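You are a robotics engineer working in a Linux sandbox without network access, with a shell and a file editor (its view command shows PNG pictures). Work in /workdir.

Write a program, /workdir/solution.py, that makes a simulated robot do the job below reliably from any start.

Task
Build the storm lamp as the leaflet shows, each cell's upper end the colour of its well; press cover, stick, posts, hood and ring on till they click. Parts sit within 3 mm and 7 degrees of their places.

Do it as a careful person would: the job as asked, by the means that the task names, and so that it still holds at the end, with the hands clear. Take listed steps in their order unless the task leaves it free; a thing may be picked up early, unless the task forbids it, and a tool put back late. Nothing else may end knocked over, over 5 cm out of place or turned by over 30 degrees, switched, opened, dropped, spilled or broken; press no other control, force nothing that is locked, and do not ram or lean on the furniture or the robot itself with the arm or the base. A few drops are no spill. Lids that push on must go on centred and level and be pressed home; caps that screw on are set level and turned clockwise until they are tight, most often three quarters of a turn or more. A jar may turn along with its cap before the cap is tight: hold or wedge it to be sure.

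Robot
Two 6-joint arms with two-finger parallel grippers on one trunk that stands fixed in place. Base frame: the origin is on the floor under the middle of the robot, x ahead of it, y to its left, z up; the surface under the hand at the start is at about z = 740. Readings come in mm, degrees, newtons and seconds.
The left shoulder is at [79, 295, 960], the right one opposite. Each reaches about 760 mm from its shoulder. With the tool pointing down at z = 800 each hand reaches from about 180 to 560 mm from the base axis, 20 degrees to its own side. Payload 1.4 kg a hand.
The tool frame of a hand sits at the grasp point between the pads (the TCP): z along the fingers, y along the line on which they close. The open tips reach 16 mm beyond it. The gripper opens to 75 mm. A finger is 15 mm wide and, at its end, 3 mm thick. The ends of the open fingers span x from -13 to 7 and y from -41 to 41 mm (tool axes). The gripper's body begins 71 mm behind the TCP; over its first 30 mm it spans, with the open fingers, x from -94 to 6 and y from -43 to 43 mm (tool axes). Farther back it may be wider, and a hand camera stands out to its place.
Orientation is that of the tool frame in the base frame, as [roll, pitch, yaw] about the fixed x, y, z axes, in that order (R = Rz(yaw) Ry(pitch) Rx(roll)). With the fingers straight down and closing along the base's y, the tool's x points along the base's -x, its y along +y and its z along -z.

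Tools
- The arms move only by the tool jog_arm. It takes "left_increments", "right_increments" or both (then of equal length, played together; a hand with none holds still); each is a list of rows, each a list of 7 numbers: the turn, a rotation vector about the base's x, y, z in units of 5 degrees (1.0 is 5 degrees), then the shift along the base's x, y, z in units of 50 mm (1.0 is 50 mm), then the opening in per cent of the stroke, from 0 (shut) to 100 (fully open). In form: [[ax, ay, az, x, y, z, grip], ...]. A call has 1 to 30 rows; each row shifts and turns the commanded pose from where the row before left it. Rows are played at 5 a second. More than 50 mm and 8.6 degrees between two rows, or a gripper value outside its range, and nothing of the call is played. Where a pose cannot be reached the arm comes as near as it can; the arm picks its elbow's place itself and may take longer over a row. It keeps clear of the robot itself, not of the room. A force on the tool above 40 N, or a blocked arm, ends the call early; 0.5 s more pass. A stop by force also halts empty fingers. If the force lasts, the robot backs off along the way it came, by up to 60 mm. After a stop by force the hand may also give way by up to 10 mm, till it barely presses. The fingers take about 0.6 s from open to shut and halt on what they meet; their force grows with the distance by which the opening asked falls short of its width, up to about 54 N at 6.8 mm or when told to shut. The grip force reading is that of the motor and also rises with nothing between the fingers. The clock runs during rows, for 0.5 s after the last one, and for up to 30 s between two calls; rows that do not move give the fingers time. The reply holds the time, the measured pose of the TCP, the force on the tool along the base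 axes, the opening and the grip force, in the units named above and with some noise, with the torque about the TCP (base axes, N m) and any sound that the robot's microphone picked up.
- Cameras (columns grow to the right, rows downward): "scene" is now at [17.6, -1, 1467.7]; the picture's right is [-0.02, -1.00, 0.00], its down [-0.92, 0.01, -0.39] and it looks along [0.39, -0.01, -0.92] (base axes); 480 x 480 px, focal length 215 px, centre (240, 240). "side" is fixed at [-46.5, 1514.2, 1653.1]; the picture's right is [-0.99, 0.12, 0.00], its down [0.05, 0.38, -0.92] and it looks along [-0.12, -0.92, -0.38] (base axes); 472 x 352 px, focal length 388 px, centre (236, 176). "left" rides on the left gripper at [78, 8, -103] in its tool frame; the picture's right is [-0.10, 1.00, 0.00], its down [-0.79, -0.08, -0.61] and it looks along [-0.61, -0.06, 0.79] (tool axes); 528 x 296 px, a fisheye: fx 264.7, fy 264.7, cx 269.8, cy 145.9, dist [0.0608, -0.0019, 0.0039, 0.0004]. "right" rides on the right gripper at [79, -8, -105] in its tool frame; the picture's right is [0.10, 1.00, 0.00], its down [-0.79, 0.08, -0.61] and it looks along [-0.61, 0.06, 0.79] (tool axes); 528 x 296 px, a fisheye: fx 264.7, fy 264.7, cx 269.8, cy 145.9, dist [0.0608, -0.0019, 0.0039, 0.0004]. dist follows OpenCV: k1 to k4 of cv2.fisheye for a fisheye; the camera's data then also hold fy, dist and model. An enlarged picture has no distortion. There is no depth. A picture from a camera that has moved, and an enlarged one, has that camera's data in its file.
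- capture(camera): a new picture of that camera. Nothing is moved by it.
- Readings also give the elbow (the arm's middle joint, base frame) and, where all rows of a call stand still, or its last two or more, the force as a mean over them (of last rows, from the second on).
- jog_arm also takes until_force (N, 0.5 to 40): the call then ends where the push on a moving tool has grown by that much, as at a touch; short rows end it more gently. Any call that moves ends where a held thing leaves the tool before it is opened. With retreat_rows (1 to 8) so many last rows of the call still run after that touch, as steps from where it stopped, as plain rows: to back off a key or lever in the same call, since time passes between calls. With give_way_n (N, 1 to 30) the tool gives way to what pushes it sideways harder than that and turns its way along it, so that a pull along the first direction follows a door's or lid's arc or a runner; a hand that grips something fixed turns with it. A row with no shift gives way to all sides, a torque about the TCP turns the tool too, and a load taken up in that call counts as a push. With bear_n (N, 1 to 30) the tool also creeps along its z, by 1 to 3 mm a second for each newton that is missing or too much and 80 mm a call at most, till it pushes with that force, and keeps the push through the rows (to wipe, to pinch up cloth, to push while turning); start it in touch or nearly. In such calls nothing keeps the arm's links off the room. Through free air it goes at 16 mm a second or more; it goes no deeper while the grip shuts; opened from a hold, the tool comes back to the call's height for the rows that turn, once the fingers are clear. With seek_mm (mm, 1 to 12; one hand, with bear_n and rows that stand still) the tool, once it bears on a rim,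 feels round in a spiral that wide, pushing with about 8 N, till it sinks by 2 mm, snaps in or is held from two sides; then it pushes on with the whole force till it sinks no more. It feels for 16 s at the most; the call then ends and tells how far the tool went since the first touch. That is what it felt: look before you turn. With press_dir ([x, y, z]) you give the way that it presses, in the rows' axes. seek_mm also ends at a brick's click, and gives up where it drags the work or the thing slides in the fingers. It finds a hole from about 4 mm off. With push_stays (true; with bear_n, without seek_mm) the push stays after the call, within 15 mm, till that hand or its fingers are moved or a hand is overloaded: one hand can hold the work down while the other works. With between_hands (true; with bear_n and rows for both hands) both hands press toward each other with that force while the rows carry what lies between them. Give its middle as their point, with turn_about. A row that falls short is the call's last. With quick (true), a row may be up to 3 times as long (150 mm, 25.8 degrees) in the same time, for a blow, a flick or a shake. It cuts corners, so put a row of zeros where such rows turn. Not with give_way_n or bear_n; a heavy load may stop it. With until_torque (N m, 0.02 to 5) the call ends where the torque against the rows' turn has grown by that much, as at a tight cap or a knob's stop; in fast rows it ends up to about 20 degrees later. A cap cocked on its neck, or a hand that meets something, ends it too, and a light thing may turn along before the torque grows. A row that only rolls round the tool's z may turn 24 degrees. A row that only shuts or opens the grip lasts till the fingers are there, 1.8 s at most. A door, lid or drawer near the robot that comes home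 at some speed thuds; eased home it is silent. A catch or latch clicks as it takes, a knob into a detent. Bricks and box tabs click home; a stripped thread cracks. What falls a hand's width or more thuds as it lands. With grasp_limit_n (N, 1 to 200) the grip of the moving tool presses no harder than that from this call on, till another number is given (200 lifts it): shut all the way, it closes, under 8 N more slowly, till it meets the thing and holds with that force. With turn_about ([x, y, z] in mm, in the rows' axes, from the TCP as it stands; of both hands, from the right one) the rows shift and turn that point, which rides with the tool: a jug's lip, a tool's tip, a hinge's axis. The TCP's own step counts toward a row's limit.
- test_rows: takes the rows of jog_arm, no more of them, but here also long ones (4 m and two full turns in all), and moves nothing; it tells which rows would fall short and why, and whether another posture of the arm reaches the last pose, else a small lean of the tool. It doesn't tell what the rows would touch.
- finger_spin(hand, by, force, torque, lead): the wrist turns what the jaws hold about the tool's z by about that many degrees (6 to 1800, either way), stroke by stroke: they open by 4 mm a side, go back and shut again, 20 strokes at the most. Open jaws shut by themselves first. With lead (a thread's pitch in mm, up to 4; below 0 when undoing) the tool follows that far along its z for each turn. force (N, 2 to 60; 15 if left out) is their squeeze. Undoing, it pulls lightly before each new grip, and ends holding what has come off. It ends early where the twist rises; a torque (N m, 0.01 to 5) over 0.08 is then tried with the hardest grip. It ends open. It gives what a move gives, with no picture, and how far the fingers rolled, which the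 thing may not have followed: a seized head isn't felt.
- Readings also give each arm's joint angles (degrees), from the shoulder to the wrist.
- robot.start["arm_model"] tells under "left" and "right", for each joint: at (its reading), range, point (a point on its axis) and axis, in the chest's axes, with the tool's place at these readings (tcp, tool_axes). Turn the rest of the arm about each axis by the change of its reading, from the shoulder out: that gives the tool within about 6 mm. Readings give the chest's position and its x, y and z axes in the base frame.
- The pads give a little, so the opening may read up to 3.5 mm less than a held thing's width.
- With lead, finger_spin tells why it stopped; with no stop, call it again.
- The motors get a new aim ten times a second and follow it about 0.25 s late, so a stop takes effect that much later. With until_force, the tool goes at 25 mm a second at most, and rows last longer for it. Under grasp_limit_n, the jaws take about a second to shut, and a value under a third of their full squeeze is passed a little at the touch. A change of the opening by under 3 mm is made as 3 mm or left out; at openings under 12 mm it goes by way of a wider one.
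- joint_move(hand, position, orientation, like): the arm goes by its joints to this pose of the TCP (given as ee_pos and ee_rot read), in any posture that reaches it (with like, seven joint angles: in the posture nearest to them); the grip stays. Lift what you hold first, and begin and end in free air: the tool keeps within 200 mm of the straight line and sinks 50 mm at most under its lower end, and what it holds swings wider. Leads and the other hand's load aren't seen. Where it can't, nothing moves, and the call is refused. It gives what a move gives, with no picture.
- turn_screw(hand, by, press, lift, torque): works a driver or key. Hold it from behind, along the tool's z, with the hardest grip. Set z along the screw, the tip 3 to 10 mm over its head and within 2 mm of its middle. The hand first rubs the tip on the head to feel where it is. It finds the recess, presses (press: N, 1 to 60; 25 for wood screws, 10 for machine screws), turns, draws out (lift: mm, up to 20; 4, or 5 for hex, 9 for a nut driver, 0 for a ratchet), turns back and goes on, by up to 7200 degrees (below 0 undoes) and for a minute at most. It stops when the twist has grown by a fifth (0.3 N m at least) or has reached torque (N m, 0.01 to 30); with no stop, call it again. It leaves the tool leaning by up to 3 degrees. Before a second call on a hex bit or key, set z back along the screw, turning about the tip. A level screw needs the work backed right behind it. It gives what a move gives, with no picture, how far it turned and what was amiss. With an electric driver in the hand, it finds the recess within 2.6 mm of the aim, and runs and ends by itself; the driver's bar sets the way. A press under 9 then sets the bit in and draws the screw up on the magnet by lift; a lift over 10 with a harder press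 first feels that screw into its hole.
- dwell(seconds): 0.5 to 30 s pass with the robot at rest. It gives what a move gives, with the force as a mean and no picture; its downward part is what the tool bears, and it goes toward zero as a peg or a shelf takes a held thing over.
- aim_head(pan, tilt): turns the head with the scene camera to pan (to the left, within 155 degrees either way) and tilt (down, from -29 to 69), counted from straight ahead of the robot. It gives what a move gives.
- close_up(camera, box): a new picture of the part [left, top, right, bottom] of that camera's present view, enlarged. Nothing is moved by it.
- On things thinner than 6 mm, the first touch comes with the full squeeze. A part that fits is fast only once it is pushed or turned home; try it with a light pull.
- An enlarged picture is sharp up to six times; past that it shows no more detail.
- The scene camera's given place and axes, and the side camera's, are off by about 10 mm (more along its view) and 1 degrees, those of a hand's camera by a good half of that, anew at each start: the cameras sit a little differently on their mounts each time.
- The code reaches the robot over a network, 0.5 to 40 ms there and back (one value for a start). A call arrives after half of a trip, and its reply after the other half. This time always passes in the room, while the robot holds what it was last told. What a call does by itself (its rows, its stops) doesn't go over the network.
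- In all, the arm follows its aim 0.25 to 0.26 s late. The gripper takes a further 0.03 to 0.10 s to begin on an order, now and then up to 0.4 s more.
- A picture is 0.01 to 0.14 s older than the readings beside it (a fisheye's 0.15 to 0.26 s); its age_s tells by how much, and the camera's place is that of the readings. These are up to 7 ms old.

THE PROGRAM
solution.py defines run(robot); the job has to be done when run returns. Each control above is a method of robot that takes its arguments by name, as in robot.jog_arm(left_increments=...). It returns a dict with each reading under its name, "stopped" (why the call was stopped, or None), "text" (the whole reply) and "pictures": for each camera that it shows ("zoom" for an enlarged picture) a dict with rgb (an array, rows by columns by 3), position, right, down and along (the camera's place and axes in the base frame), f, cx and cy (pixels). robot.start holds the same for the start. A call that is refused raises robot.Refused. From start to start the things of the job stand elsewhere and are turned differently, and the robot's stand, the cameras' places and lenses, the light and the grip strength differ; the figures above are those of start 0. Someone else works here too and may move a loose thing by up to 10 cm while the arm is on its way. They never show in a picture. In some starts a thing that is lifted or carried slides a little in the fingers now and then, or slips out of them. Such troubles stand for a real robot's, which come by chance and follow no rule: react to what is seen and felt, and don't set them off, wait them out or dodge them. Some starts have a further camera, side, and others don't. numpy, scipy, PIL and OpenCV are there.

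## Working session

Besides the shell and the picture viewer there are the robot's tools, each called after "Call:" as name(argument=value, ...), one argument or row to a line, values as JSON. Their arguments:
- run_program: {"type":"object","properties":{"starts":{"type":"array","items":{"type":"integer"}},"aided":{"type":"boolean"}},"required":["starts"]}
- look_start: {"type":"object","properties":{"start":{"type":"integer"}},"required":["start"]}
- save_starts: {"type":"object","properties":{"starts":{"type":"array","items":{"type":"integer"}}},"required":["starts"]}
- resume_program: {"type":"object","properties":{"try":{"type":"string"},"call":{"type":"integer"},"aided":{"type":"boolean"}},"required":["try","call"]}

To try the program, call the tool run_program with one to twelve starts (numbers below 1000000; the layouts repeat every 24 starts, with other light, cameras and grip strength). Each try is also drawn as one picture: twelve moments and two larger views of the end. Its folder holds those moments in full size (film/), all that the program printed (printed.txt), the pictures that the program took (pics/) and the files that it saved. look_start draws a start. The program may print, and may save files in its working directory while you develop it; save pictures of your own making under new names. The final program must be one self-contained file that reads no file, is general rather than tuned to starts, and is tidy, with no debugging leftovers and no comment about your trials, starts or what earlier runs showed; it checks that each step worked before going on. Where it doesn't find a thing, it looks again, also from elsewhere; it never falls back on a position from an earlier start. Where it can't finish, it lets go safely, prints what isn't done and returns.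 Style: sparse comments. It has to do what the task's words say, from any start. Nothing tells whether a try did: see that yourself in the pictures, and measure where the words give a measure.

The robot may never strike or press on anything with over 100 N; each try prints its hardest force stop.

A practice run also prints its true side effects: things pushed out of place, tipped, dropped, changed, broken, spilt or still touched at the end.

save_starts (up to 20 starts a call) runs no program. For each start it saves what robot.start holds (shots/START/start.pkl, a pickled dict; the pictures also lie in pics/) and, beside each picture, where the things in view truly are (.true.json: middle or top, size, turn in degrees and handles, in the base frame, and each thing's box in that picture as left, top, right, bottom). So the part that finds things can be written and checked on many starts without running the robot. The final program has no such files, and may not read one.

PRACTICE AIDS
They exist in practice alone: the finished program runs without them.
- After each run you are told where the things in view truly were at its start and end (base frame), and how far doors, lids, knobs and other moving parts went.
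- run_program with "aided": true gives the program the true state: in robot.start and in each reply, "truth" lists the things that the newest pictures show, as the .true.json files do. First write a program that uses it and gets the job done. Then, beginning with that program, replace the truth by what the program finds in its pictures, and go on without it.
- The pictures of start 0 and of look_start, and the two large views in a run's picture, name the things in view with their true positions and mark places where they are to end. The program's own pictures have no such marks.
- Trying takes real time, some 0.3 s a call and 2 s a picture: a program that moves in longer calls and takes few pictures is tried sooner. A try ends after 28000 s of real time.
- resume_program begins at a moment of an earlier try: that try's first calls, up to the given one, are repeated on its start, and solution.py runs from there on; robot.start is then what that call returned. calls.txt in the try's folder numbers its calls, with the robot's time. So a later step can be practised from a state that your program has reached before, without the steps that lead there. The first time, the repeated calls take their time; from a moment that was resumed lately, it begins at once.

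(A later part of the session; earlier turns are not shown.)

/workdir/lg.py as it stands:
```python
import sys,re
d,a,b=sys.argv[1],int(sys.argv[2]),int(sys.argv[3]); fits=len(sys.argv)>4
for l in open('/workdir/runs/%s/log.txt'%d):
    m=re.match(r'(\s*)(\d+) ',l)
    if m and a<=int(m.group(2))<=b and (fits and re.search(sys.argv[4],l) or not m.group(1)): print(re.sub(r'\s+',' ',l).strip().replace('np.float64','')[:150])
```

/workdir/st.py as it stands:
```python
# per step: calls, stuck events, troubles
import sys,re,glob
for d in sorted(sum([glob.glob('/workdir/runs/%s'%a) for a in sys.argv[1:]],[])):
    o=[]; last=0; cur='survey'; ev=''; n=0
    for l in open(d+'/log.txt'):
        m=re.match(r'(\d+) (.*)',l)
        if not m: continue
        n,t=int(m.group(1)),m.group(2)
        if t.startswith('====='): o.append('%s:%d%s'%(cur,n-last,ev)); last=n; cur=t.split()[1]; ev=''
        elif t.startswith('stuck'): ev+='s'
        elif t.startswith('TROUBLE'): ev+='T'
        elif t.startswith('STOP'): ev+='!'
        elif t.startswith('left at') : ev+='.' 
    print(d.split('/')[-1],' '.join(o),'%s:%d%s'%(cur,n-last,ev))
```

Call:
run_program(
  starts=[48,49,50,51,52,53,54,55,56,57,58,59],
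)

```text
start 48: the program ran to its end; ended at 1369 s after 808 calls; force stops 0; side effects: none; picture: runs/035_start48/film.png
truly, at the start (base frame, mm): lamp base middle [274.0, 5.0, 757.0], turned 101.0 degrees; lamp cell middle [433.0, -7.0, 765.0], turned -90.0 degrees; lamp cell middle [361.0, 38.0, 765.0], turned 112.0 degrees; lamp cell middle [215.0, 120.0, 770.0], turned 90.0 degrees; lamp cell middle [280.0, 120.0, 770.0], turned 90.0 degrees; reflector middle [318.0, -307.0, 753.0], turned 77.0 degrees; clear globe middle [406.0, -291.0, 784.0], turned -83.0 degrees; cell cover middle [221.0, -185.0, 770.0], turned -137.0 degrees; light stick middle [415.0, 200.0, 781.0], turned -90.0 degrees; guard post middle [350.0, 200.0, 798.0], turned -90.0 degrees; guard post middle [350.0, 120.0, 798.0], turned -90.0 degrees; lamp hood middle [391.0, -139.0, 756.0], turned -43.0 degrees; carrying ring middle [230.0, 290.0, 748.0], turned 51.0 degrees; lamp parts board middle [315.0, 160.0, 749.0], turned -90.0 degrees; storm lamp leaflet middle [574.0, 2.0, 873.0], turned -90.0 degrees; cross divider middle [314.0, 485.0, 782.0], turned -90.0 degrees
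truly, at the end (base frame, mm): lamp base middle [272.0, 4.0, 757.0], turned 102.0 degrees; lamp cell middle [250.0, 19.0, 771.0], turned -125.0 degrees; lamp cell middle [293.0, -10.0, 771.0], turned 123.0 degrees; lamp cell middle [257.0, -17.0, 771.0], turned 145.0 degrees; lamp cell middle [286.0, 26.0, 771.0], turned 86.0 degrees; reflector middle [271.0, 4.0, 819.0], turned 103.0 degrees; clear globe middle [271.0, 5.0, 851.0], turned -27.0 degrees; cell cover middle [271.0, 4.0, 796.0], turned 101.0 degrees; light stick middle [271.0, 4.0, 850.0], turned -95.0 degrees; guard post middle [279.0, -35.0, 856.0], turned -154.0 degrees; guard post middle [264.0, 43.0, 856.0], turned -65.0 degrees; lamp hood middle [271.0, 4.0, 912.0], turned -79.0 degrees; carrying ring middle [271.0, 4.0, 949.0], turned -80.0 degrees; short mould wall middle [370.0, 485.0, 771.0], turned -90.0 degrees; cross divider middle [314.0, 485.0, 782.0], turned -90.0 degrees; short mould wall middle [428.0, 485.0, 771.0], turned -90.0 degrees
DONE 804
troubles: ['94 TROUBLE the ring is not where it should be']

start 49: the program ran to its end; ended at 1170 s after 718 calls; force stops 0; side effects: none; picture: runs/035_start49/film.png
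truly, at the start (base frame, mm): lamp base middle [302.0, -6.0, 757.0], turned -102.0 degrees; lamp cell middle [418.0, -82.0, 765.0], turned -8.0 degrees; lamp cell middle [270.0, 259.0, 765.0], turned -40.0 degrees; lamp cell middle [220.0, 99.0, 770.0], turned 90.0 degrees; lamp cell middle [285.0, 99.0, 770.0], turned 90.0 degrees; reflector middle [416.0, -373.0, 753.0], turned -30.0 degrees; clear globe middle [200.0, -358.0, 784.0], turned -33.0 degrees; cell cover middle [247.0, -174.0, 770.0], turned -150.0 degrees; light stick middle [420.0, 179.0, 781.0], turned -90.0 degrees; guard post middle [355.0, 179.0, 798.0], turned -90.0 degrees; guard post middle [355.0, 99.0, 798.0], turned -90.0 degrees; lamp hood middle [394.0, -223.0, 756.0], turned -9.0 degrees; carrying ring middle [375.0, 320.0, 748.0], turned -132.0 degrees; lamp parts board middle [320.0, 139.0, 749.0], turned -90.0 degrees; storm lamp leaflet middle [574.0, 2.0, 873.0], turned -90.0 degrees; cross divider middle [314.0, 485.0, 782.0], turned -90.0 degrees
truly, at the end (base frame, mm): lamp base middle [301.0, -6.0, 757.0], turned -102.0 degrees; lamp cell middle [288.0, 15.0, 771.0], turned 85.0 degrees; lamp cell middle [316.0, -28.0, 771.0], turned -67.0 degrees; lamp cell middle [324.0, 8.0, 771.0], turned 107.0 degrees; lamp cell middle [280.0, -20.0, 771.0], turned 78.0 degrees; reflector middle [303.0, -6.0, 819.0], turned 48.0 degrees; clear globe middle [303.0, -7.0, 851.0], turned 28.0 degrees; cell cover middle [302.0, -6.0, 796.0], turned -102.0 degrees; light stick middle [302.0, -6.0, 850.0], turned -71.0 degrees; guard post middle [311.0, 32.0, 856.0], turned -177.0 degrees; guard post middle [294.0, -45.0, 856.0], turned -162.0 degrees; lamp hood middle [302.0, -6.0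, 912.0], turned 78.0 degrees; carrying ring middle [302.0, -6.0, 949.0], turned -102.0 degrees; short mould wall middle [370.0, 485.0, 771.0], turned -90.0 degrees; skimming bowl leaflet middle [576.0, -435.0, 873.0], turned 90.0 degrees; short mould wall middle [428.0, 485.0, 771.0], turned -90.0 degrees
DONE 713
troubles: ['411 TROUBLE the globe is not where it should be']

start 50: the program ran to its end; ended at 1210 s after 713 calls; force stops 0; side effects: none; picture: runs/035_start50/film.png
truly, at the start (base frame, mm): lamp base middle [290.0, 1.0, 757.0], turned 1.0 degrees; lamp cell middle [222.0, 307.0, 765.0], turned -135.0 degrees; lamp cell middle [317.0, 296.0, 765.0], turned 71.0 degrees; lamp cell middle [223.0, 123.0, 770.0], turned 92.0 degrees; lamp cell middle [288.0, 125.0, 770.0], turned 92.0 degrees; reflector middle [224.0, -344.0, 753.0], turned 79.0 degrees; clear globe middle [416.0, -261.0, 784.0], turned -140.0 degrees; cell cover middle [230.0, -156.0, 770.0], turned -114.0 degrees; light stick middle [421.0, 209.0, 781.0], turned -88.0 degrees; guard post middle [356.0, 207.0, 798.0], turned -88.0 degrees; guard post middle [358.0, 127.0, 798.0], turned -88.0 degrees; lamp hood middle [371.0, -145.0, 756.0], turned 11.0 degrees; carrying ring middle [396.0, 43.0, 748.0], turned -86.0 degrees; lamp parts board middle [322.0, 166.0, 749.0], turned -88.0 degrees; storm lamp leaflet middle [574.0, 2.0, 873.0], turned -90.0 degrees; cross divider middle [314.0, 485.0, 782.0], turned -90.0 degrees
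truly, at the end (base frame, mm): lamp base middle [289.0, 0.0, 757.0], turned 1.0 degrees; lamp cell middle [271.0, -18.0, 771.0], turned -63.0 degrees; lamp cell middle [308.0, -16.0, 771.0], turned 79.0 degrees; clear globe middle [289.0, 1.0, 851.0], turned -110.0 degrees; cell cover middle [289.0, 1.0, 796.0], turned 1.0 degrees; light stick middle [289.0, 1.0, 850.0], turned -29.0 degrees; guard post middle [250.0, 0.0, 856.0], turned -74.0 degrees; guard post middle [329.0, 2.0, 856.0], turned -59.0 degrees; lamp hood middle [289.0, 1.0, 912.0], turned 2.0 degrees; carrying ring middle [289.0, 1.0, 949.0], turned 1.0 degrees; skimming bowl leaflet middle [576.0, -435.0, 873.0], turned 90.0 degrees; lamp parts board middle [322.0, 166.0, 749.0], turned -88.0 degrees; picnic box leaflet middle [576.0, 439.0, 873.0], turned 90.0 degrees; short mould wall middle [370.0, 485.0, 771.0], turned -90.0 degrees; cross divider middle [314.0, 485.0, 782.0], turned -90.0 degrees; short mould wall middle [428.0, 485.0, 771.0], turned -90.0 degrees
DONE 707
troubles: []

start 51: the program ran to its end; ended at 1180 s after 726 calls; force stops 0; side effects: none; picture: runs/035_start51/film.png
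truly, at the start (base frame, mm): lamp base middle [276.0, -161.0, 757.0], turned -75.0 degrees; lamp cell middle [331.0, 100.0, 770.0], turned -12.0 degrees; lamp cell middle [398.0, 214.0, 765.0], turned -144.0 degrees; lamp cell middle [265.0, 20.0, 770.0], turned 90.0 degrees; lamp cell middle [330.0, 20.0, 770.0], turned 90.0 degrees; reflector middle [441.0, -73.0, 753.0], turned 115.0 degrees; clear globe middle [430.0, -352.0, 784.0], turned -114.0 degrees; cell cover middle [292.0, -368.0, 770.0], turned -61.0 degrees; light stick middle [465.0, 100.0, 781.0], turned -90.0 degrees; guard post middle [400.0, 100.0, 798.0], turned -90.0 degrees; guard post middle [400.0, 20.0, 798.0], turned -90.0 degrees; lamp hood middle [423.0, -205.0, 756.0], turned -110.0 degrees; carrying ring middle [246.0, 188.0, 748.0], turned -36.0 degrees; cross divider middle [312.0, 385.0, 782.0], turned -90.0 degrees; cross divider middle [260.0, 385.0, 782.0], turned -90.0 degrees; cross divider middle [364.0, 385.0, 782.0], turned -90.0 degrees
truly, at the end (base frame, mm): lamp base middle [274.0, -161.0, 757.0], turned -76.0 degrees; lamp cell middle [297.0, -173.0, 771.0], turned -103.0 degrees; lamp cell middle [252.0, -147.0, 771.0], turned 155.0 degrees; lamp cell middle [288.0, -137.0, 771.0], turned 74.0 degrees; lamp cell middle [262.0, -183.0, 771.0], turned 74.0 degrees; reflector middle [274.0, -160.0, 819.0], turned 114.0 degrees; clear globe middle [275.0, -160.0, 851.0], turned -39.0 degrees; cell cover middle [275.0, -160.0, 796.0], turned -76.0 degrees; light stick middle [275.0, -160.0, 850.0], turned 180.0 degrees; guard post middle [265.0, -122.0, 856.0], turned -135.0 degrees; guard post middle [284.0, -199.0, 856.0], turned 150.0 degrees; lamp hood middle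 [275.0, -160.0, 912.0], turned -76.0 degrees; carrying ring middle [275.0, -160.0, 949.0], turned -76.0 degrees; cross divider middle [364.0, 385.0, 782.0], turned -90.0 degrees; short mould wall middle [420.0, 385.0, 771.0], turned -90.0 degrees; cross divider middle [312.0, 385.0, 782.0], turned -90.0 degrees
DONE 722
troubles: []

start 52: the program ran to its end; ended at 1147 s after 704 calls; force stops 0; side effects: none; picture: runs/035_start52/film.png
truly, at the start (base frame, mm): lamp base middle [300.0, -9.0, 757.0], turned 87.0 degrees; lamp cell middle [244.0, 262.0, 765.0], turned 164.0 degrees; lamp cell middle [437.0, -13.0, 765.0], turned 91.0 degrees; lamp cell middle [226.0, 89.0, 770.0], turned 90.0 degrees; lamp cell middle [291.0, 90.0, 770.0], turned 90.0 degrees; reflector middle [337.0, -311.0, 753.0], turned 179.0 degrees; clear globe middle [413.0, -326.0, 784.0], turned -76.0 degrees; cell cover middle [211.0, -152.0, 770.0], turned -131.0 degrees; light stick middle [426.0, 170.0, 781.0], turned -90.0 degrees; guard post middle [361.0, 170.0, 798.0], turned -90.0 degrees; guard post middle [361.0, 90.0, 798.0], turned -90.0 degrees; lamp hood middle [390.0, -143.0, 756.0], turned -37.0 degrees; carrying ring middle [357.0, 265.0, 748.0], turned -55.0 degrees; lamp parts board middle [326.0, 130.0, 749.0], turned -90.0 degrees; storm lamp leaflet middle [574.0, 2.0, 873.0], turned -90.0 degrees; cross divider middle [314.0, 485.0, 782.0], turned -90.0 degrees
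truly, at the end (base frame, mm): lamp base middle [300.0, -9.0, 757.0], turned 88.0 degrees; lamp cell middle [281.0, 10.0, 771.0], turned 101.0 degrees; lamp cell middle [317.0, -29.0, 771.0], turned 74.0 degrees; lamp cell middle [318.0, 8.0, 771.0], turned 132.0 degrees; lamp cell middle [280.0, -28.0, 771.0], turned 88.0 degrees; reflector middle [299.0, -9.0, 819.0], turned -110.0 degrees; clear globe middle [298.0, -9.0, 851.0], turned -20.0 degrees; cell cover middle [299.0, -9.0, 796.0], turned 87.0 degrees; light stick middle [299.0, -9.0, 850.0], turned -123.0 degrees; guard post middle [297.0, -49.0, 856.0], turned -168.0 degrees; guard post middle [301.0, 30.0, 856.0], turned -33.0 degrees; lamp hood middle [299.0, -9.0, 912.0], turned -93.0 degrees; carrying ring middle [299.0, -9.0, 949.0], turned -93.0 degrees; skimming bowl leaflet middle [576.0, -435.0, 873.0], turned 90.0 degrees; short mould wall middle [370.0, 485.0, 771.0], turned -90.0 degrees; cross divider middle [314.0, 485.0, 782.0], turned -90.0 degrees
DONE 700
troubles: []

start 53: the program ran to its end; ended at 1540 s after 973 calls; force stops 0; side effects: none; picture: runs/035_start53/film.png
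truly, at the start (base frame, mm): lamp base middle [501.0, -60.0, 757.0], turned -87.0 degrees; lamp cell middle [371.0, -30.0, 765.0], turned -120.0 degrees; lamp cell middle [511.0, 301.0, 765.0], turned -34.0 degrees; lamp cell middle [363.0, 66.0, 770.0], turned 87.0 degrees; lamp cell middle [428.0, 62.0, 770.0], turned 87.0 degrees; reflector middle [461.0, -384.0, 753.0], turned -162.0 degrees; clear globe middle [586.0, -309.0, 784.0], turned 178.0 degrees; cell cover middle [372.0, -223.0, 770.0], turned -109.0 degrees; light stick middle [567.0, 134.0, 781.0], turned -93.0 degrees; guard post middle [502.0, 138.0, 798.0], turned -93.0 degrees; guard post middle [498.0, 58.0, 798.0], turned -93.0 degrees; lamp hood middle [540.0, -195.0, 756.0], turned -40.0 degrees; carrying ring middle [416.0, 250.0, 748.0], turned -53.0 degrees; lamp parts board middle [465.0, 100.0, 749.0], turned -93.0 degrees; cross divider middle [360.0, 435.0, 782.0], turned -90.0 degrees; cross divider middle [412.0, 435.0, 782.0], turned -90.0 degrees
truly, at the end (base frame, mm): lamp base middle [496.0, -62.0, 757.0], turned -85.0 degrees; lamp cell middle [477.0, -45.0, 771.0], turned -129.0 degrees; lamp cell middle [518.0, -79.0, 771.0], turned -89.0 degrees; lamp cell middle [480.0, -82.0, 771.0], turned 76.0 degrees; lamp cell middle [514.0, -41.0, 771.0], turned 75.0 degrees; clear globe middle [497.0, -62.0, 851.0], turned -148.0 degrees; cell cover middle [497.0, -62.0, 796.0], turned -85.0 degrees; light stick middle [497.0, -62.0, 850.0], turned -116.0 degrees; guard post middle [494.0, -22.0, 856.0], turned -40.0 degrees; guard post middle [501.0, -101.0, 856.0], turned -40.0 degrees; lamp hood middle [497.0, -62.0, 912.0], turned -85.0 degrees; carrying ring middle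 [497.0, -62.0, 949.0], turned -85.0 degrees; cross divider middle [360.0, 435.0, 782.0], turned -90.0 degrees; cross divider middle [412.0, 435.0, 782.0], turned -90.0 degrees; cross divider middle [464.0, 435.0, 782.0], turned -90.0 degrees; short mould wall middle [520.0, 435.0, 771.0], turned -90.0 degrees
DONE 968
troubles: []

start 54: the program ran to its end; ended at 1126 s after 693 calls; force stops 0; side effects: none; picture: runs/035_start54/film.png
truly, at the start (base frame, mm): lamp base middle [389.0, -110.0, 757.0], turned -90.0 degrees; lamp cell middle [304.0, -52.0, 765.0], turned -26.0 degrees; lamp cell middle [469.0, -38.0, 765.0], turned 81.0 degrees; lamp cell middle [265.0, 20.0, 770.0], turned 90.0 degrees; lamp cell middle [330.0, 20.0, 770.0], turned 90.0 degrees; reflector middle [411.0, -377.0, 753.0], turned -168.0 degrees; clear globe middle [406.0, -469.0, 784.0], turned -4.0 degrees; cell cover middle [273.0, -260.0, 770.0], turned -115.0 degrees; light stick middle [465.0, 100.0, 781.0], turned -90.0 degrees; guard post middle [400.0, 100.0, 798.0], turned -90.0 degrees; guard post middle [400.0, 20.0, 798.0], turned -90.0 degrees; lamp hood middle [424.0, -264.0, 756.0], turned 19.0 degrees; carrying ring middle [325.0, 188.0, 748.0], turned -144.0 degrees; lamp parts board middle [365.0, 60.0, 749.0], turned -90.0 degrees; storm lamp leaflet middle [624.0, -98.0, 873.0], turned -90.0 degrees; cross divider middle [260.0, 385.0, 782.0], turned -90.0 degrees
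truly, at the end (base frame, mm): lamp base middle [389.0, -110.0, 757.0], turned -90.0 degrees; lamp cell middle [372.0, -91.0, 771.0], turned -41.0 degrees; lamp cell middle [408.0, -129.0, 771.0], turned 6.0 degrees; lamp cell middle [408.0, -91.0, 771.0], turned 60.0 degrees; lamp cell middle [372.0, -128.0, 771.0], turned 60.0 degrees; clear globe middle [389.0, -110.0, 851.0], turned 56.0 degrees; cell cover middle [390.0, -110.0, 796.0], turned -90.0 degrees; light stick middle [390.0, -110.0, 850.0], turned -165.0 degrees; guard post middle [390.0, -71.0, 856.0], turned -45.0 degrees; guard post middle [390.0, -150.0, 856.0], turned -45.0 degrees; lamp hood middle [390.0, -110.0, 912.0], turned 90.0 degrees; carrying ring middle [390.0, -110.0, 949.0], turned -90.0 degrees; cross divider middle [364.0, 385.0, 782.0], turned -90.0 degrees; short mould wall middle [420.0, 385.0, 771.0], turned -90.0 degrees; cross divider middle [312.0, 385.0, 782.0], turned -90.0 degrees; short mould wall middle [478.0, 385.0, 771.0], turned -90.0 degrees
/tmp/_lamp_1000.py:2098: RuntimeWarning: invalid value encountered in arccos
  self.say("plan", part.kind, cost, arm and arm.side, arm and np.degrees(np.arccos(-(part.place() @ G)[2, 2])))
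DONE 689
troubles: []

start 55: the program ran to its end; ended at 1182 s after 715 calls; force stops 0; side effects: none; picture: runs/035_start55/film.png
truly, at the start (base frame, mm): lamp base middle [427.0, -65.0, 757.0], turned -92.0 degrees; lamp cell middle [469.0, 272.0, 765.0], turned -24.0 degrees; lamp cell middle [342.0, -102.0, 765.0], turned 79.0 degrees; lamp cell middle [236.0, 51.0, 770.0], turned 91.0 degrees; lamp cell middle [301.0, 52.0, 770.0], turned 91.0 degrees; reflector middle [298.0, -356.0, 753.0], turned -171.0 degrees; clear globe middle [408.0, -347.0, 784.0], turned 159.0 degrees; cell cover middle [293.0, -203.0, 770.0], turned -134.0 degrees; light stick middle [435.0, 133.0, 781.0], turned -89.0 degrees; guard post middle [370.0, 132.0, 798.0], turned -89.0 degrees; guard post middle [371.0, 52.0, 798.0], turned -89.0 degrees; lamp hood middle [440.0, -195.0, 756.0], turned -40.0 degrees; carrying ring middle [360.0, 246.0, 748.0], turned 167.0 degrees; lamp parts board middle [335.0, 92.0, 749.0], turned -89.0 degrees; storm lamp leaflet middle [624.0, -48.0, 873.0], turned -90.0 degrees; cross divider middle [312.0, 435.0, 782.0], turned -90.0 degrees
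truly, at the end (base frame, mm): lamp base middle [426.0, -64.0, 757.0], turned -92.0 degrees; lamp cell middle [445.0, -84.0, 771.0], turned -86.0 degrees; lamp cell middle [409.0, -45.0, 771.0], turned 77.0 degrees; lamp cell middle [408.0, -82.0, 771.0], turned 60.0 degrees; lamp cell middle [446.0, -46.0, 771.0], turned 59.0 degrees; reflector middle [427.0, -64.0, 819.0], turned 142.0 degrees; clear globe middle [427.0, -64.0, 851.0], turned -158.0 degrees; cell cover middle [427.0, -64.0, 796.0], turned -92.0 degrees; light stick middle [427.0, -64.0, 850.0], turned -106.0 degrees; guard post middle [428.0, -25.0, 856.0], turned -152.0 degrees; guard post middle [425.0, -104.0, 856.0], turned -47.0 degrees; lamp hood middle [427.0, -64.0, 912.0], turned -92.0 degrees; carrying ring middle [427.0, -64.0, 949.0], turned -93.0 degrees; cross divider middle [364.0, 435.0, 782.0], turned -90.0 degrees; short mould wall middle [420.0, 435.0, 771.0], turned -90.0 degrees; cross divider middle [312.0, 435.0, 782.0], turned -90.0 degrees
/tmp/_lamp_1000.py:2098: RuntimeWarning: invalid value encountered in arccos
  self.say("plan", part.kind, cost, arm and arm.side, arm and np.degrees(np.arccos(-(part.place() @ G)[2, 2])))
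DONE 711
troubles: []

start 56: the program ran to its end; ended at 1180 s after 733 calls; force stops 0; side effects: none; picture: runs/035_start56/film.png
truly, at the start (base frame, mm): lamp base middle [349.0, -55.0, 757.0], turned 176.0 degrees; lamp cell middle [401.0, 261.0, 765.0], turned -57.0 degrees; lamp cell middle [455.0, 208.0, 765.0], turned 90.0 degrees; lamp cell middle [265.0, 70.0, 770.0], turned 90.0 degrees; lamp cell middle [330.0, 70.0, 770.0], turned 90.0 degrees; reflector middle [314.0, -363.0, 753.0], turned -173.0 degrees; clear globe middle [408.0, -423.0, 784.0], turned 17.0 degrees; cell cover middle [286.0, -204.0, 770.0], turned -125.0 degrees; light stick middle [465.0, 150.0, 781.0], turned -90.0 degrees; guard post middle [400.0, 150.0, 798.0], turned -90.0 degrees; guard post middle [400.0, 70.0, 798.0], turned -90.0 degrees; lamp hood middle [436.0, -197.0, 756.0], turned -41.0 degrees; carrying ring middle [474.0, 16.0, 748.0], turned -97.0 degrees; cross divider middle [260.0, 435.0, 782.0], turned -90.0 degrees; cross divider middle [312.0, 435.0, 782.0], turned -90.0 degrees; cross divider middle [364.0, 435.0, 782.0], turned -90.0 degrees
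truly, at the end (base frame, mm): lamp base middle [348.0, -56.0, 757.0], turned 177.0 degrees; lamp cell middle [329.0, -74.0, 771.0], turned -63.0 degrees; lamp cell middle [368.0, -40.0, 771.0], turned 42.0 degrees; lamp cell middle [365.0, -76.0, 771.0], turned 72.0 degrees; lamp cell middle [330.0, -37.0, 771.0], turned 73.0 degrees; reflector middle [348.0, -57.0, 819.0], turned -131.0 degrees; clear globe middle [348.0, -57.0, 851.0], turned 74.0 degrees; cell cover middle [348.0, -57.0, 796.0], turned 177.0 degrees; light stick middle [347.0, -57.0, 850.0], turned -33.0 degrees; guard post middle [387.0, -59.0, 856.0], turned -62.0 degrees; guard post middle [308.0, -55.0, 856.0], turned -138.0 degrees; lamp hood middle [348.0, -57.0, 912.0], turned -2.0 degrees; carrying ring middle [348.0, -57.0, 949.0], turned -3.0 degrees; cross divider middle [364.0, 435.0, 782.0], turned -90.0 degrees; short mould wall middle [420.0, 435.0, 771.0], turned -90.0 degrees; cross divider middle [312.0, 435.0, 782.0], turned -90.0 degrees
DONE 728
troubles: []

start 57: the program ran to its end; ended at 1179 s after 685 calls; force stops 0; side effects: none; picture: runs/035_start57/film.png
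truly, at the start (base frame, mm): lamp base middle [310.0, -7.0, 757.0], turned -96.0 degrees; lamp cell middle [333.0, 270.0, 765.0], turned -30.0 degrees; lamp cell middle [408.0, 320.0, 765.0], turned 157.0 degrees; lamp cell middle [184.0, 115.0, 770.0], turned 91.0 degrees; lamp cell middle [249.0, 116.0, 770.0], turned 91.0 degrees; reflector middle [416.0, -347.0, 753.0], turned 59.0 degrees; clear globe middle [420.0, -250.0, 784.0], turned -90.0 degrees; cell cover middle [295.0, -316.0, 770.0], turned 129.0 degrees; light stick middle [382.0, 199.0, 781.0], turned -89.0 degrees; guard post middle [317.0, 197.0, 798.0], turned -89.0 degrees; guard post middle [319.0, 117.0, 798.0], turned -89.0 degrees; lamp hood middle [369.0, -143.0, 756.0], turned -33.0 degrees; carrying ring middle [405.0, 41.0, 748.0], turned 29.0 degrees; lamp parts board middle [283.0, 157.0, 749.0], turned -89.0 degrees; storm lamp leaflet middle [574.0, 2.0, 873.0], turned -90.0 degrees; cross divider middle [314.0, 485.0, 782.0], turned -90.0 degrees
truly, at the end (base frame, mm): lamp base middle [309.0, -8.0, 757.0], turned -96.0 degrees; lamp cell middle [326.0, -29.0, 771.0], turned -65.0 degrees; lamp cell middle [292.0, 12.0, 771.0], turned 92.0 degrees; lamp cell middle [289.0, -24.0, 771.0], turned -170.0 degrees; lamp cell middle [329.0, 8.0, 771.0], turned 70.0 degrees; clear globe middle [309.0, -8.0, 851.0], turned -52.0 degrees; cell cover middle [309.0, -8.0, 796.0], turned -96.0 degrees; light stick middle [309.0, -8.0, 850.0], turned -95.0 degrees; guard post middle [314.0, 31.0, 856.0], turned -156.0 degrees; guard post middle [305.0, -47.0, 856.0], turned -156.0 degrees; lamp hood middle [309.0, -8.0, 912.0], turned -96.0 degrees; carrying ring middle [309.0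, -8.0, 949.0], turned -96.0 degrees; short mould wall middle [370.0, 485.0, 771.0], turned -90.0 degrees; cross divider middle [314.0, 485.0, 782.0], turned -90.0 degrees; short mould wall middle [428.0, 485.0, 771.0], turned -90.0 degrees; picnic box leaflet middle [576.0, 439.0, 873.0], turned 90.0 degrees
DONE 681
troubles: ['125 TROUBLE the black cell is not where it should be']

start 58: the program ran to its end; ended at 1228 s after 737 calls; force stops 0; side effects: none; picture: runs/035_start58/film.png
truly, at the start (base frame, mm): lamp base middle [421.0, -94.0, 757.0], turned -74.0 degrees; lamp cell middle [303.0, 153.0, 765.0], turned -131.0 degrees; lamp cell middle [232.0, 213.0, 765.0], turned -97.0 degrees; lamp cell middle [265.0, 20.0, 770.0], turned 90.0 degrees; lamp cell middle [330.0, 20.0, 770.0], turned 90.0 degrees; reflector middle [446.0, -378.0, 753.0], turned -117.0 degrees; clear globe middle [270.0, -454.0, 784.0], turned 98.0 degrees; cell cover middle [263.0, -264.0, 770.0], turned 23.0 degrees; light stick middle [465.0, 100.0, 781.0], turned -90.0 degrees; guard post middle [400.0, 100.0, 798.0], turned -90.0 degrees; guard post middle [400.0, 20.0, 798.0], turned -90.0 degrees; lamp hood middle [455.0, -229.0, 756.0], turned -179.0 degrees; carrying ring middle [468.0, 189.0, 748.0], turned -32.0 degrees; lamp parts board middle [365.0, 60.0, 749.0], turned -90.0 degrees; cross divider middle [312.0, 385.0, 782.0], turned -90.0 degrees; cross divider middle [364.0, 385.0, 782.0], turned -90.0 degrees
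truly, at the end (base frame, mm): lamp base middle [419.0, -95.0, 757.0], turned -74.0 degrees; lamp cell middle [397.0, -82.0, 771.0], turned 154.0 degrees; lamp cell middle [432.0, -72.0, 771.0], turned 61.0 degrees; clear globe middle [420.0, -94.0, 851.0], turned -157.0 degrees; cell cover middle [420.0, -95.0, 796.0], turned -74.0 degrees; light stick middle [420.0, -95.0, 850.0], turned -179.0 degrees; guard post middle [409.0, -57.0, 856.0], turned -29.0 degrees; guard post middle [430.0, -133.0, 856.0], turned -29.0 degrees; lamp hood middle [420.0, -95.0, 912.0], turned -74.0 degrees; carrying ring middle [420.0, -95.0, 949.0], turned -75.0 degrees; cross divider middle [364.0, 385.0, 782.0], turned -90.0 degrees; short mould wall middle [420.0, 385.0, 771.0], turned -90.0 degrees; cross divider middle [312.0, 385.0, 782.0], turned -90.0 degrees; short mould wall middle [478.0, 385.0, 771.0], turned -90.0 degrees; cross divider middle [260.0, 385.0, 782.0], turned -90.0 degrees; short drying block middle [370.0, 385.0, 749.0], turned -90.0 degrees
DONE 732
troubles: ['194 TROUBLE the right arm was stopped', '206 TROUBLE the right arm was stopped']

start 59: the program ran to its end; ended at 1317 s after 763 calls; force stops 0; side effects: none; picture: runs/035_start59/film.png
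truly, at the start (base frame, mm): lamp base middle [358.0, -52.0, 757.0], turned -96.0 degrees; lamp cell middle [272.0, 261.0, 765.0], turned -11.0 degrees; lamp cell middle [365.0, 224.0, 765.0], turned -4.0 degrees; lamp cell middle [265.0, 70.0, 770.0], turned 90.0 degrees; lamp cell middle [330.0, 70.0, 770.0], turned 90.0 degrees; reflector middle [455.0, -347.0, 753.0], turned 146.0 degrees; clear globe middle [356.0, -361.0, 784.0], turned -103.0 degrees; cell cover middle [266.0, -185.0, 770.0], turned -136.0 degrees; light stick middle [465.0, 150.0, 781.0], turned -90.0 degrees; guard post middle [400.0, 150.0, 798.0], turned -90.0 degrees; guard post middle [400.0, 70.0, 798.0], turned -90.0 degrees; lamp hood middle [447.0, -189.0, 756.0], turned -88.0 degrees; carrying ring middle [469.0, -13.0, 748.0], turned 103.0 degrees; lamp parts board middle [365.0, 110.0, 749.0], turned -90.0 degrees; storm lamp leaflet middle [624.0, -48.0, 873.0], turned -90.0 degrees; cross divider middle [260.0, 435.0, 782.0], turned -90.0 degrees
truly, at the end (base frame, mm): lamp base middle [356.0, -53.0, 757.0], turned -97.0 degrees; lamp cell middle [374.0, -73.0, 771.0], turned -3.0 degrees; lamp cell middle [341.0, -32.0, 771.0], turned -116.0 degrees; lamp cell middle [337.0, -69.0, 771.0], turned 68.0 degrees; lamp cell middle [378.0, -36.0, 771.0], turned 68.0 degrees; reflector middle [357.0, -53.0, 819.0], turned -161.0 degrees; clear globe middle [357.0, -53.0, 851.0], turned -51.0 degrees; cell cover middle [357.0, -53.0, 796.0], turned -97.0 degrees; light stick middle [357.0, -53.0, 850.0], turned -156.0 degrees; guard post middle [362.0, -14.0, 856.0], turned -157.0 degrees; guard post middle [352.0, -92.0, 856.0], turned -141.0 degrees; lamp hood middle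 [357.0, -53.0, 912.0], turned -97.0 degrees; carrying ring middle [357.0, -53.0, 949.0], turned -97.0 degrees; cross divider middle [364.0, 435.0, 782.0], turned -90.0 degrees; short mould wall middle [420.0, 435.0, 771.0], turned -90.0 degrees; cross divider middle [312.0, 435.0, 782.0], turned -90.0 degrees
DONE 758
troubles: []
```

```bash
cd /workdir && python st.py '035*' | cut -c1-200; grep -h "STOP\|TEXT\|TEST" runs/035_*/log.txt | cut -c1-260 | head -40
```

```text
035_start48 survey:135T s0:78s. s1:55. s2:40. s3:66. s4:67. s5:42. s6:41. s7:47. s8:55. s9:49. s10:52. s11:77. s12:0
035_start49 survey:76 s0:41. s1:40. s2:50. s3:48. s4:51. s5:48. s6:53. s7:60T. s8:84s. s9:50. s10:43. s11:69. s12:0
035_start50 survey:110 s0:45. s1:36. s2:51. s3:53. s4:64. s5:45. s6:48. s7:48. s8:39. s9:44. s10:51. s11:73. s12:0
035_start51 survey:85 s0:83s. s1:46. s2:41. s3:64s. s4:43. s5:53. s6:41. s7:53. s8:46. s9:64ss. s10:39. s11:64. s12:0
035_start52 survey:74 s0:60s. s1:55. s2:53. s3:43. s4:60. s5:50. s6:44. s7:37. s8:49. s9:54. s10:54. s11:67. s12:0
035_start53 survey:113 s0:35. s1:50. s2:51. s3:155s.s. s4:40. s5:60!. s6:65. s7:45. s8:73. s9:140sss. s10:49. s11:92. s12:0
035_start54 survey:70 s0:39. s1:42. s2:81s. s3:41. s4:55. s5:57. s6:43. s7:36. s8:54. s9:46. s10:55. s11:70. s12:0
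035_start55 survey:84 s0:53. s1:38. s2:59. s3:54. s4:58. s5:53. s6:44. s7:43. s8:55. s9:57. s10:42. s11:71. s12:0
035_start56 survey:75 s0:60s. s1:42. s2:43. s3:54. s4:53. s5:62. s6:54. s7:42. s8:50s. s9:57. s10:59s. s11:77. s12:0
035_start57 survey:74 s0:42. s1:94Ts. s2:47. s3:46. s4:43. s5:56. s6:43. s7:44. s8:42. s9:36. s10:47s. s11:67. s12:0
035_start58 survey:100 s0:41. s1:42. s2:88!T!T. s3:53. s4:45. s5:68. s6:43. s7:52. s8:44. s9:53. s10:45. s11:58. s12:0
035_start59 survey:139 s0:41. s1:39. s2:50. s3:55s. s4:54. s5:54. s6:45. s7:41. s8:48. s9:59. s10:49. s11:84. s12:0
497 STOP heard: snap | stopped in row 9 (left hand): the arm was blocked; the commanded pose is now the measured one
194 STOP right hand out of reach, approached as far as the arm can: row 5 (row 5: the arm would meet the robot's body; 
206 STOP right hand out of reach, approached as far as the arm can: row 5 (row 5: the arm would meet the robot's body; 
```

```bash
cd /workdir && python lg.py 035_start58 170 235 | cut -c1-200
```

```text
173 off [ 0.4 0.2 31.4 0.3 -0. 0.7] [-2.9 -1.4 -1.1]
176 off [ 0.3 -0.4 19.9 -0.1 0.1 0.2] [-3. -2.9 -0.7]
179 off [ 0.3 0.2 -0.4 -0.2 0.1 0. ] [2.4 1.2 1. ]
183 off [ 0.3 0.4 -0.2 -0. 0. 0. ] [ 0.4 0.6 -0.6]
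183 left at [ 0.3 0.4 -0.2 -0. 0. 0. ] False
183 ===== s2 t=118
183 plan red cell 2.00 right 29.98
194 STOP right hand out of reach, approached as far as the arm can: row 5 (row 5: the arm would meet the robot's body;
194 TROUBLE the right arm was stopped
195 plan red cell 3.59 right 30.10
206 STOP right hand out of reach, approached as far as the arm can: row 5 (row 5: the arm would meet the robot's body;
206 TROUBLE the right arm was stopped
207 plan red cell 3.73 right 40.12
219 width 24.30
224 view 27 1.89
230 off [ 0.7 -4.2 40.6 -0.2 0.8 0.5] [ 0.9 0.6 -0.5]
235 off [ 3.4 -3.1 28.9 -0.5 0. -0.2] [-1.8 -0.5 -0.8]
```

```bash
cd /workdir && sed -n '190,196p' runs/035_start58/calls.txt | cut -c1-400; python lg.py 035_start53 250 420 | cut -c1-130 | grep -v view | head -90
```

```text
190 345.2 s jog_arm
191 347.6 s jog_arm
192 347.6 s close_up
193 349.6 s jog_arm
194 351.1 s jog_arm
195 355.1 s jog_arm
196 355.3 s test_rows
261 width 24.30
270 off [-1.6 -2.9 43.9 -0.5 0. 0. ] [5.4 3.3 0.4]
274 off [-1.2 -0.6 30.7 -0.4 0.1 -0.1] [ 4.8 2.2 -1.5]
280 off [ 0.2 0.1 32.3 -0.1 -0.2 0.2] [6.4 3.3 0.8]
283 off [-2.4 -2.4 28.2 -0. 0.1 -0. ] [-4.4 -2.4 3.3]
283 stuck at 20.70
287 off [-2.3 -2.3 28.1 -0.4 0.2 -0.1] [1.1 0.8 1.3]
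290 off [ 1. 0.8 30.5 -0.2 0.1 0.1] [ 0.1 0.5 -0.9]
293 off [ 1.1 1. 31.4 -0.2 0.1 0.1] [6.1 4.1 0.5]
296 off [ 1.2 1.1 31.3 -0.1 0.1 0.1] [ 2.3 1.4 -0.8]
302 off [ 1.6 1.7 30.6 0. -0.1 -0.1] [ 0.1 -0.8 0. ]
305 off [ 0.2 0.4 18.8 -0.2 0.2 -0.1] [-4.1 -2.5 -1.8]
308 off [-1.9 -1.8 -0.7 -2.5 2.2 0. ] [0.3 1.2 1.5]
312 off [-2.2 -2.2 -0.1 -2.3 2.2 0. ] [4.4 2.4 0.4]
312 left at [-2.2 -2.2 -0.1 -2.3 2.2 0. ] False
312 plan red cell 4.55 right 2.80
329 width 24.50
338 off [-3.4 6.5 46.8 2.1 3.9 -2. ] [-1.5 -1.3 -0.7]
346 off [-4.3 -4. 28.2 -0.8 0.8 0. ] [ 3.9 3.4 -0.4]
351 off [-1. -1.2 30.4 -0.1 -0.2 -0.2] [ 0.5 1.1 -0.8]
355 off [-1.6 -2.1 30.3 -0.2 -0. -1.4] [ 3.4 2.7 -1. ]
359 off [-1.6 -2. 30.2 -0.2 0. -0.8] [-1.7 -0.8 -0.5]
367 off [-3.2 -3. 28.2 -0.2 0.1 0.2] [-4.3 -1.9 1.8]
367 stuck at 20.70
371 off [-2.2 -2.1 28.3 -0. -0. 0. ] [-0.6 -0.5 0.4]
374 off [-1.8 -1.7 30.1 -0.4 0.3 0. ] [ 1.7 1.5 -1. ]
378 off [-0.1 0.1 29.6 -0.1 0. -0.2] [3.9 3.3 0.2]
382 off [-0.2 -0.4 30.2 -0.2 -0.1 1.1] [ 3.4 3.6 -0.9]
389 off [-0.4 -0.9 29.4 -0.1 -0.3 1.1] [ 2.6 1.6 -1.1]
397 off [ 0.4 -0.7 18.3 -0.6 -0.9 -0.3] [-1.4 -2.2 -1.2]
400 off [ 0.1 -0.4 -0.1 0.3 0.2 -0.1] [-2.3 -2.6 0.4]
404 off [-0.3 -0.2 -0.9 0. -0.3 -0.1] [ 0.9 1.1 -0.9]
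404 left at [-0.3 -0.2 -0.9 0. -0.3 -0.1] False
404 ===== s4 t=147
404 plan cover 1.44 right 19.95
416 width 22.80
```

```bash
cd /workdir && cat src/a_math.py src/b_shape.py; head -56 src/c_parts.py
```

```text
import contextlib
import functools
import itertools

import cv2
import numpy as np
from scipy.spatial import ConvexHull
from scipy.spatial.transform import Rotation

TABLE = 740.0
UP = np.array([0.0, 0.0, 1.0])


class Trouble(Exception):
    """A step did not work."""


class Astray(Trouble):
    """A part is not where it should be."""

    def __init__(self, part):
        super().__init__("the %s is not where it should be" % part.kind)
        self.part = part


# ---------------------------------------------------------------- poses

def turn(vector):
    return cv2.Rodrigues(np.radians(np.asarray(vector, float)))[0]


def turn_of(R):
    return np.degrees(Rotation.from_matrix(R[:3, :3]).as_rotvec())


def pose(R=None, p=None):
    T = np.eye(4)
    if R is not None:
        T[:3, :3] = R
    if p is not None:
        T[:3, 3] = p
    return T


def at(x=0, y=0, z=0, yaw=0):
    return pose(turn([0, 0, yaw]), [x, y, z])


def inv(T):
    return pose(T[:3, :3].T, -T[:3, :3].T @ T[:3, 3])


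def apply(T, points):
    return np.asarray(points, float) @ T[:3, :3].T + T[:3, 3]


def nudge(T, d):
    return T @ pose(turn(d[3:]), d[:3])


def gap(A, B):
    """The nudge that takes pose A to pose B."""
    D = inv(A) @ B
    return np.r_[D[:3, 3], turn_of(D)]


def norm(v):
    return float(np.linalg.norm(v))


def unit(v):
    return v / (np.linalg.norm(v, axis=-1, keepdims=True) + 1e-12)


def wrap(angle, period=360):
    return (angle + period / 2) % period - period / 2


def yaw_of(T):
    return np.degrees(np.arctan2(T[1, 0], T[0, 0]))


def tilt_of(T):
    return np.degrees(np.arccos(np.clip(T[2, 2], -1, 1)))


def swing(a, b):
    """The shortest rotation that takes direction a to direction b."""
    a, b = unit(np.asarray(a, float)), unit(np.asarray(b, float))
    axis = np.cross(a, b)
    return turn(unit(axis) * np.degrees(np.arctan2(norm(axis), a @ b)))


def hand_axes(yaw, lean=0):
    """Fingers down, camera looking along yaw, the tips leaning that way by lean."""
    return turn([0, 0, yaw]) @ turn([0, -lean, 0]) @ np.diag([-1.0, 1.0, -1.0])


def step(x):
    return 0.5 + 0.5 * np.tanh(x)


# ---------------------------------------------------------------- shapes

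STUFF = {"-": 0, "Y": 1, "K": 2, "R": 3, "B": 4, "W": 5}


class Shape:
    """Turned solids (x, y, outline), convex blocks (colour, corners) and a hoop.

    An outline runs r, z, colour, r, z, ...: Yellow, blacK, Red, Blue, White or
    any (-), with a dot after the colour where the next corner shows no edge.
    A plain shape shows only its silhouette.
    """

    def __init__(self, turned=(), blocks=(), hoop=None, plain=False):
        self.hoop, self.plain = hoop, plain
        cones, stuff, self.rims, self.lines, self.blocks = [], [], [], [], []
        for x, y, outline in turned:
            r, z, colours = outline[0::3], outline[1::3], outline[2::3]
            first, last = len(cones), len(cones) + len(colours) - 1
            for i, colour in enumerate(colours):
                cones.append((x, y, r[i], z[i], r[i + 1], z[i + 1]))
                stuff.append(STUFF[colour[0]])
            for i in range(len(r)):
                if r[i] > 0 and not (i and colours[i - 1].endswith(".")):
                    self.rims.append((x, y, r[i], z[i], max(first, first + i - 1), min(last, first + i)))
        self.cones = np.array(cones, float).reshape(-1, 6)
        reach = [(x + s * r, y + s * r, z) for x, y, *ends in cones
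                 for r, z in (ends[:2], ends[2:]) for s in (-1, 1)]
        for colour, corners in blocks:
            corners = np.array(corners, float)
            planes = np.unique(ConvexHull(corners).equations.round(4), axis=0)
            touch = np.abs(corners @ planes[:, :3].T + planes[:, 3]) < 0.03
            for i, j in itertools.combinations(range(len(corners)), 2):
                faces = np.flatnonzero(touch[i] & touch[j]) + len(stuff)
                if len(faces) > 1:
                    self.lines.append((corners[i], corners[j], faces[0], faces[1]))
            self.blocks.append((planes, len(stuff)))
            stuff += [STUFF[colour]] * len(planes)
            reach += list(corners)
        if hoop:
            height, radius, _ = hoop
            a = np.arange(96) * np.pi / 48
            self.beads = np.c_[radius * np.cos(a), 0 * a, height + radius * np.sin(a)]
            stuff.append(STUFF["K"])
            reach += list(self.beads)
        self.stuff = np.array(stuff + [0])
        low, high = np.min(reach, axis=0), np.max(reach, axis=0)
        self.middle, self.size = (low + high) / 2, norm(high - low) / 2
        self.radius = max(high[:2] - low[:2]) / 2

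    def outline(self, eye, spacing):
        """Points on all edges and contours: place, tangent, the faces on both sides."""
        rows = []

        def add(points, tangents, a, b):
            rows.append(np.column_stack([points, np.broadcast_to(tangents, points.shape),
                                         np.full(len(points), a), np.full(len(points), b)]))

        def line(A, B, a, b):
            n = max(1, round(norm(B - A) / spacing))
            add(A + (np.arange(n)[:, None] + 0.5) / n * (B - A), unit(B - A), a, b)

        for x, y, r, z, a, b in self.rims:
            n = max(8, int(2 * np.pi * r / spacing))
            t = (np.arange(n) + 0.5) * 2 * np.pi / n
            add(np.c_[x + r * np.cos(t), y + r * np.sin(t), np.full(n, z)],
                np.c_[-np.sin(t), np.cos(t), 0 * t], a, b)
        for face, (x, y, r0, z0, r1, z1) in enumerate(self.cones):
            if z1 - z0 < 2.5:
                continue
            k = (r0 + (r1 - r0) / (z1 - z0) * (eye[2] - z0)) / (np.hypot(eye[0] - x, eye[1] - y) + 1e-6)
            if abs(k) < 1:
                for t in np.arctan2(eye[1] - y, eye[0] - x) + np.array([1, -1]) * np.arccos(k):
                    c, s = np.cos(t), np.sin(t)
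                    line(np.array([x + r0 * c, y + r0 * s, z0]), np.array([x + r1 * c, y + r1 * s, z1]), face, face)
        for A, B, a, b in self.lines:
            line(A, B, a, b)
        if self.hoop:
            height, radius, wire = self.hoop
            beads = self.beads[::max(1, round(spacing * 48 / np.pi / radius))]
            along = unit(np.cross(beads - height * UP, [0, 1, 0]))
            for s in (-wire, wire):
                add(beads + s * unit(np.cross(along, beads - eye)), along, len(self.stuff) - 2, len(self.stuff) - 2)
        rows = np.vstack(rows)
        return rows[:, :3], rows[:, 3:6], rows[:, 6:].astype(int)

    def cast(self, eye, rays):
        """Depth and face of the first hit of each ray."""
        depth, face = np.full(len(rays), np.inf), np.full(len(rays), -1)
        near = np.linalg.norm(np.cross(rays, self.middle - eye), axis=1) < self.size + 4
        if not near.any():
            return depth, face
        rays = rays[near]
        hits = np.full((len(rays), len(self.stuff)), np.inf)
        dx, dy, dz = rays[:, :1], rays[:, 1:2], rays[:, 2:]
        x, y, r0, z0, r1, z1 = self.cones.T
        x, y, z = eye[0] - x, eye[1] - y, eye[2] - z0
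        flat = z1 == z0
        height = np.where(flat, 1, z1 - z0)
        slope = (r1 - r0) / height
        with np.errstate(all="ignore"):
            t = -z / dz
            r = np.hypot(x + t * dx, y + t * dy)
            first = np.where(flat & (t > 0) & (r >= np.minimum(r0, r1)) & (r <= np.maximum(r0, r1)), t, np.inf)
            r = r0 + slope * z
            a, b = dx * dx + dy * dy - (slope * dz) ** 2, x * dx + y * dy - r * slope * dz
            root = np.sqrt(b * b - a * (x * x + y * y - r * r))
            for t in ((root - b) / a, (-root - b) / a):
                s = (z + t * dz) / height
                first = np.where(~flat & (t > 0) & (s >= 0) & (s <= 1) & (t < first), t, first)
            hits[:, :len(self.cones)] = first
            for planes, start in self.blocks:
                rate = rays @ planes[:, :3].T + 1e-12
                t = -(planes[:, :3] @ eye + planes[:, 3]) / rate
                enter = np.where(rate < 0, t, -np.inf)
                t_in = enter.max(1)
                ok = np.flatnonzero((t_in < np.where(rate > 0, t, np.inf).min(1)) & (t_in > 0))
                hits[ok, start + enter.argmax(1)[ok]] = t_in[ok]
            if self.hoop:
                b = rays @ (self.beads - eye).T
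                inside = b * b - ((self.beads - eye) ** 2).sum(1) + self.hoop[2] ** 2
                hits[:, -2] = np.where(inside > 0, b - np.sqrt(inside), np.inf).min(1)
        depth[near] = hits.min(1)
        face[near] = np.where(np.isfinite(depth[near]), hits.argmin(1), -1)
        return depth, face


# ---------------------------------------------------------------- the parts (mm, z from the foot)

POST_X, WELL_XY, HOOP = 39.5, 18.5, 42.5
WELLS = [(WELL_XY, WELL_XY), (-WELL_XY, WELL_XY), (-WELL_XY, -WELL_XY), (WELL_XY, -WELL_XY)]
# The board's holes: x, y, radius and the height of the floor.
HOLES = ([(x, y, 14, 5) for x in (-100, -35) for y in (-40, 40)]
         + [(35, -40, 5.5, 9), (35, 40, 5.5, 9), (100, -40, 5.5, 9), (100, 40, 8.5, 6)])


def box(xs, ys, zs):
    return list(itertools.product(xs, ys, zs))


KEY = "K", box((-7.5, 7.5), (-43, -47.5), (12, 30)) + box((-4, 4), (-43, -47.5), (34,))
ARROW = "K", [(x, y, z) for x, y in ((0, -44), (6, -34), (-6, -34)) for z in (39, 40.1)]


def base_shape(colours):
    body = (0, 0, "Y", 46, 0, "Y", 46, 25.6, "Y", 42.8, 25.6, "Y", 42.8, 32.1, "Y", 41.4, 33.7, "Y", 0, 33.7)
    rims = [(x, y, (16, 33.75, colour, 13.6, 33.75, "-", 0, 33.75)) for (x, y), colour in zip(WELLS, colours)]
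    return Shape([(0, 0, body)] + rims, [KEY])


def cell_shape(top):
    foot, low, high, dot = ("K", 9, 39, 3.6) if top == "R" else ("R", 11, 41, 6.1)
    return Shape([(0, 0, (0, 0, foot, 12, 0, foot, 13, 1, foot, 13, low, "B", 13, high, top,
                          13, 49, top, 12, 50, top, dot, 50, "W", 0, 50))])


def cover_shape():
    body = (0, 0, "Y", 46, 0, "Y", 46, 39, "Y", 45, 40, "Y", 32.6, 40, "Y", 32.6, 47, "Y", 30.8, 47, "Y", 29.6, 46,
            "Y", 29.6, 40, "Y", 11.9, 40, "K", 11.9, 60, "K", 6.6, 60, "K", 5.1, 58.5, "K.", 5.1, 45)
    socket = (6.4, 40, "K", 6.4, 50, "K", 4.5, 50, "K", 3.4, 48.8, "K.", 3.4, 40)
    return Shape([(0, 0, body), (POST_X, 0, socket), (-POST_X, 0, socket)], [ARROW])


def stick_shape():
    bands = [v for i in range(4) for v in ("-", 8, 30 + 9 * i, "Y", 8, 34.2 + 9 * i)]
    return Shape([(0, 0, (0, 0, "-", 4, 0, "-", 5, 1, "-", 5, 12, "-", 8, 12, *bands, "-", 8, 68, "W", 6, 70, "W", 0, 70))])


def hood_shape():
    body = (0, 0, "Y", 48, 0, "Y", 48, 5, "Y", 47, 6, "Y", 31, 6, "Y", 19, 16.2, "Y", 19, 32, "Y",
            6.6, 32, "Y", 5.1, 30.5, "-.", 5.1, 20)
    eye = (7.45, 6.05, "K", 3.4, 6.05, "-", 0, 6.05)
    return Shape([(0, 0, body), (POST_X, 0, eye), (-POST_X, 0, eye)])


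def board_shape():
    holes = [(x, y, (r, 18.05, "-", 0, 18.05)) for x, y, r, _ in HOLES]
    return Shape(holes, [("Y", box((-130, 130), (-70, 70), (0, 18)))])


@functools.lru_cache
```

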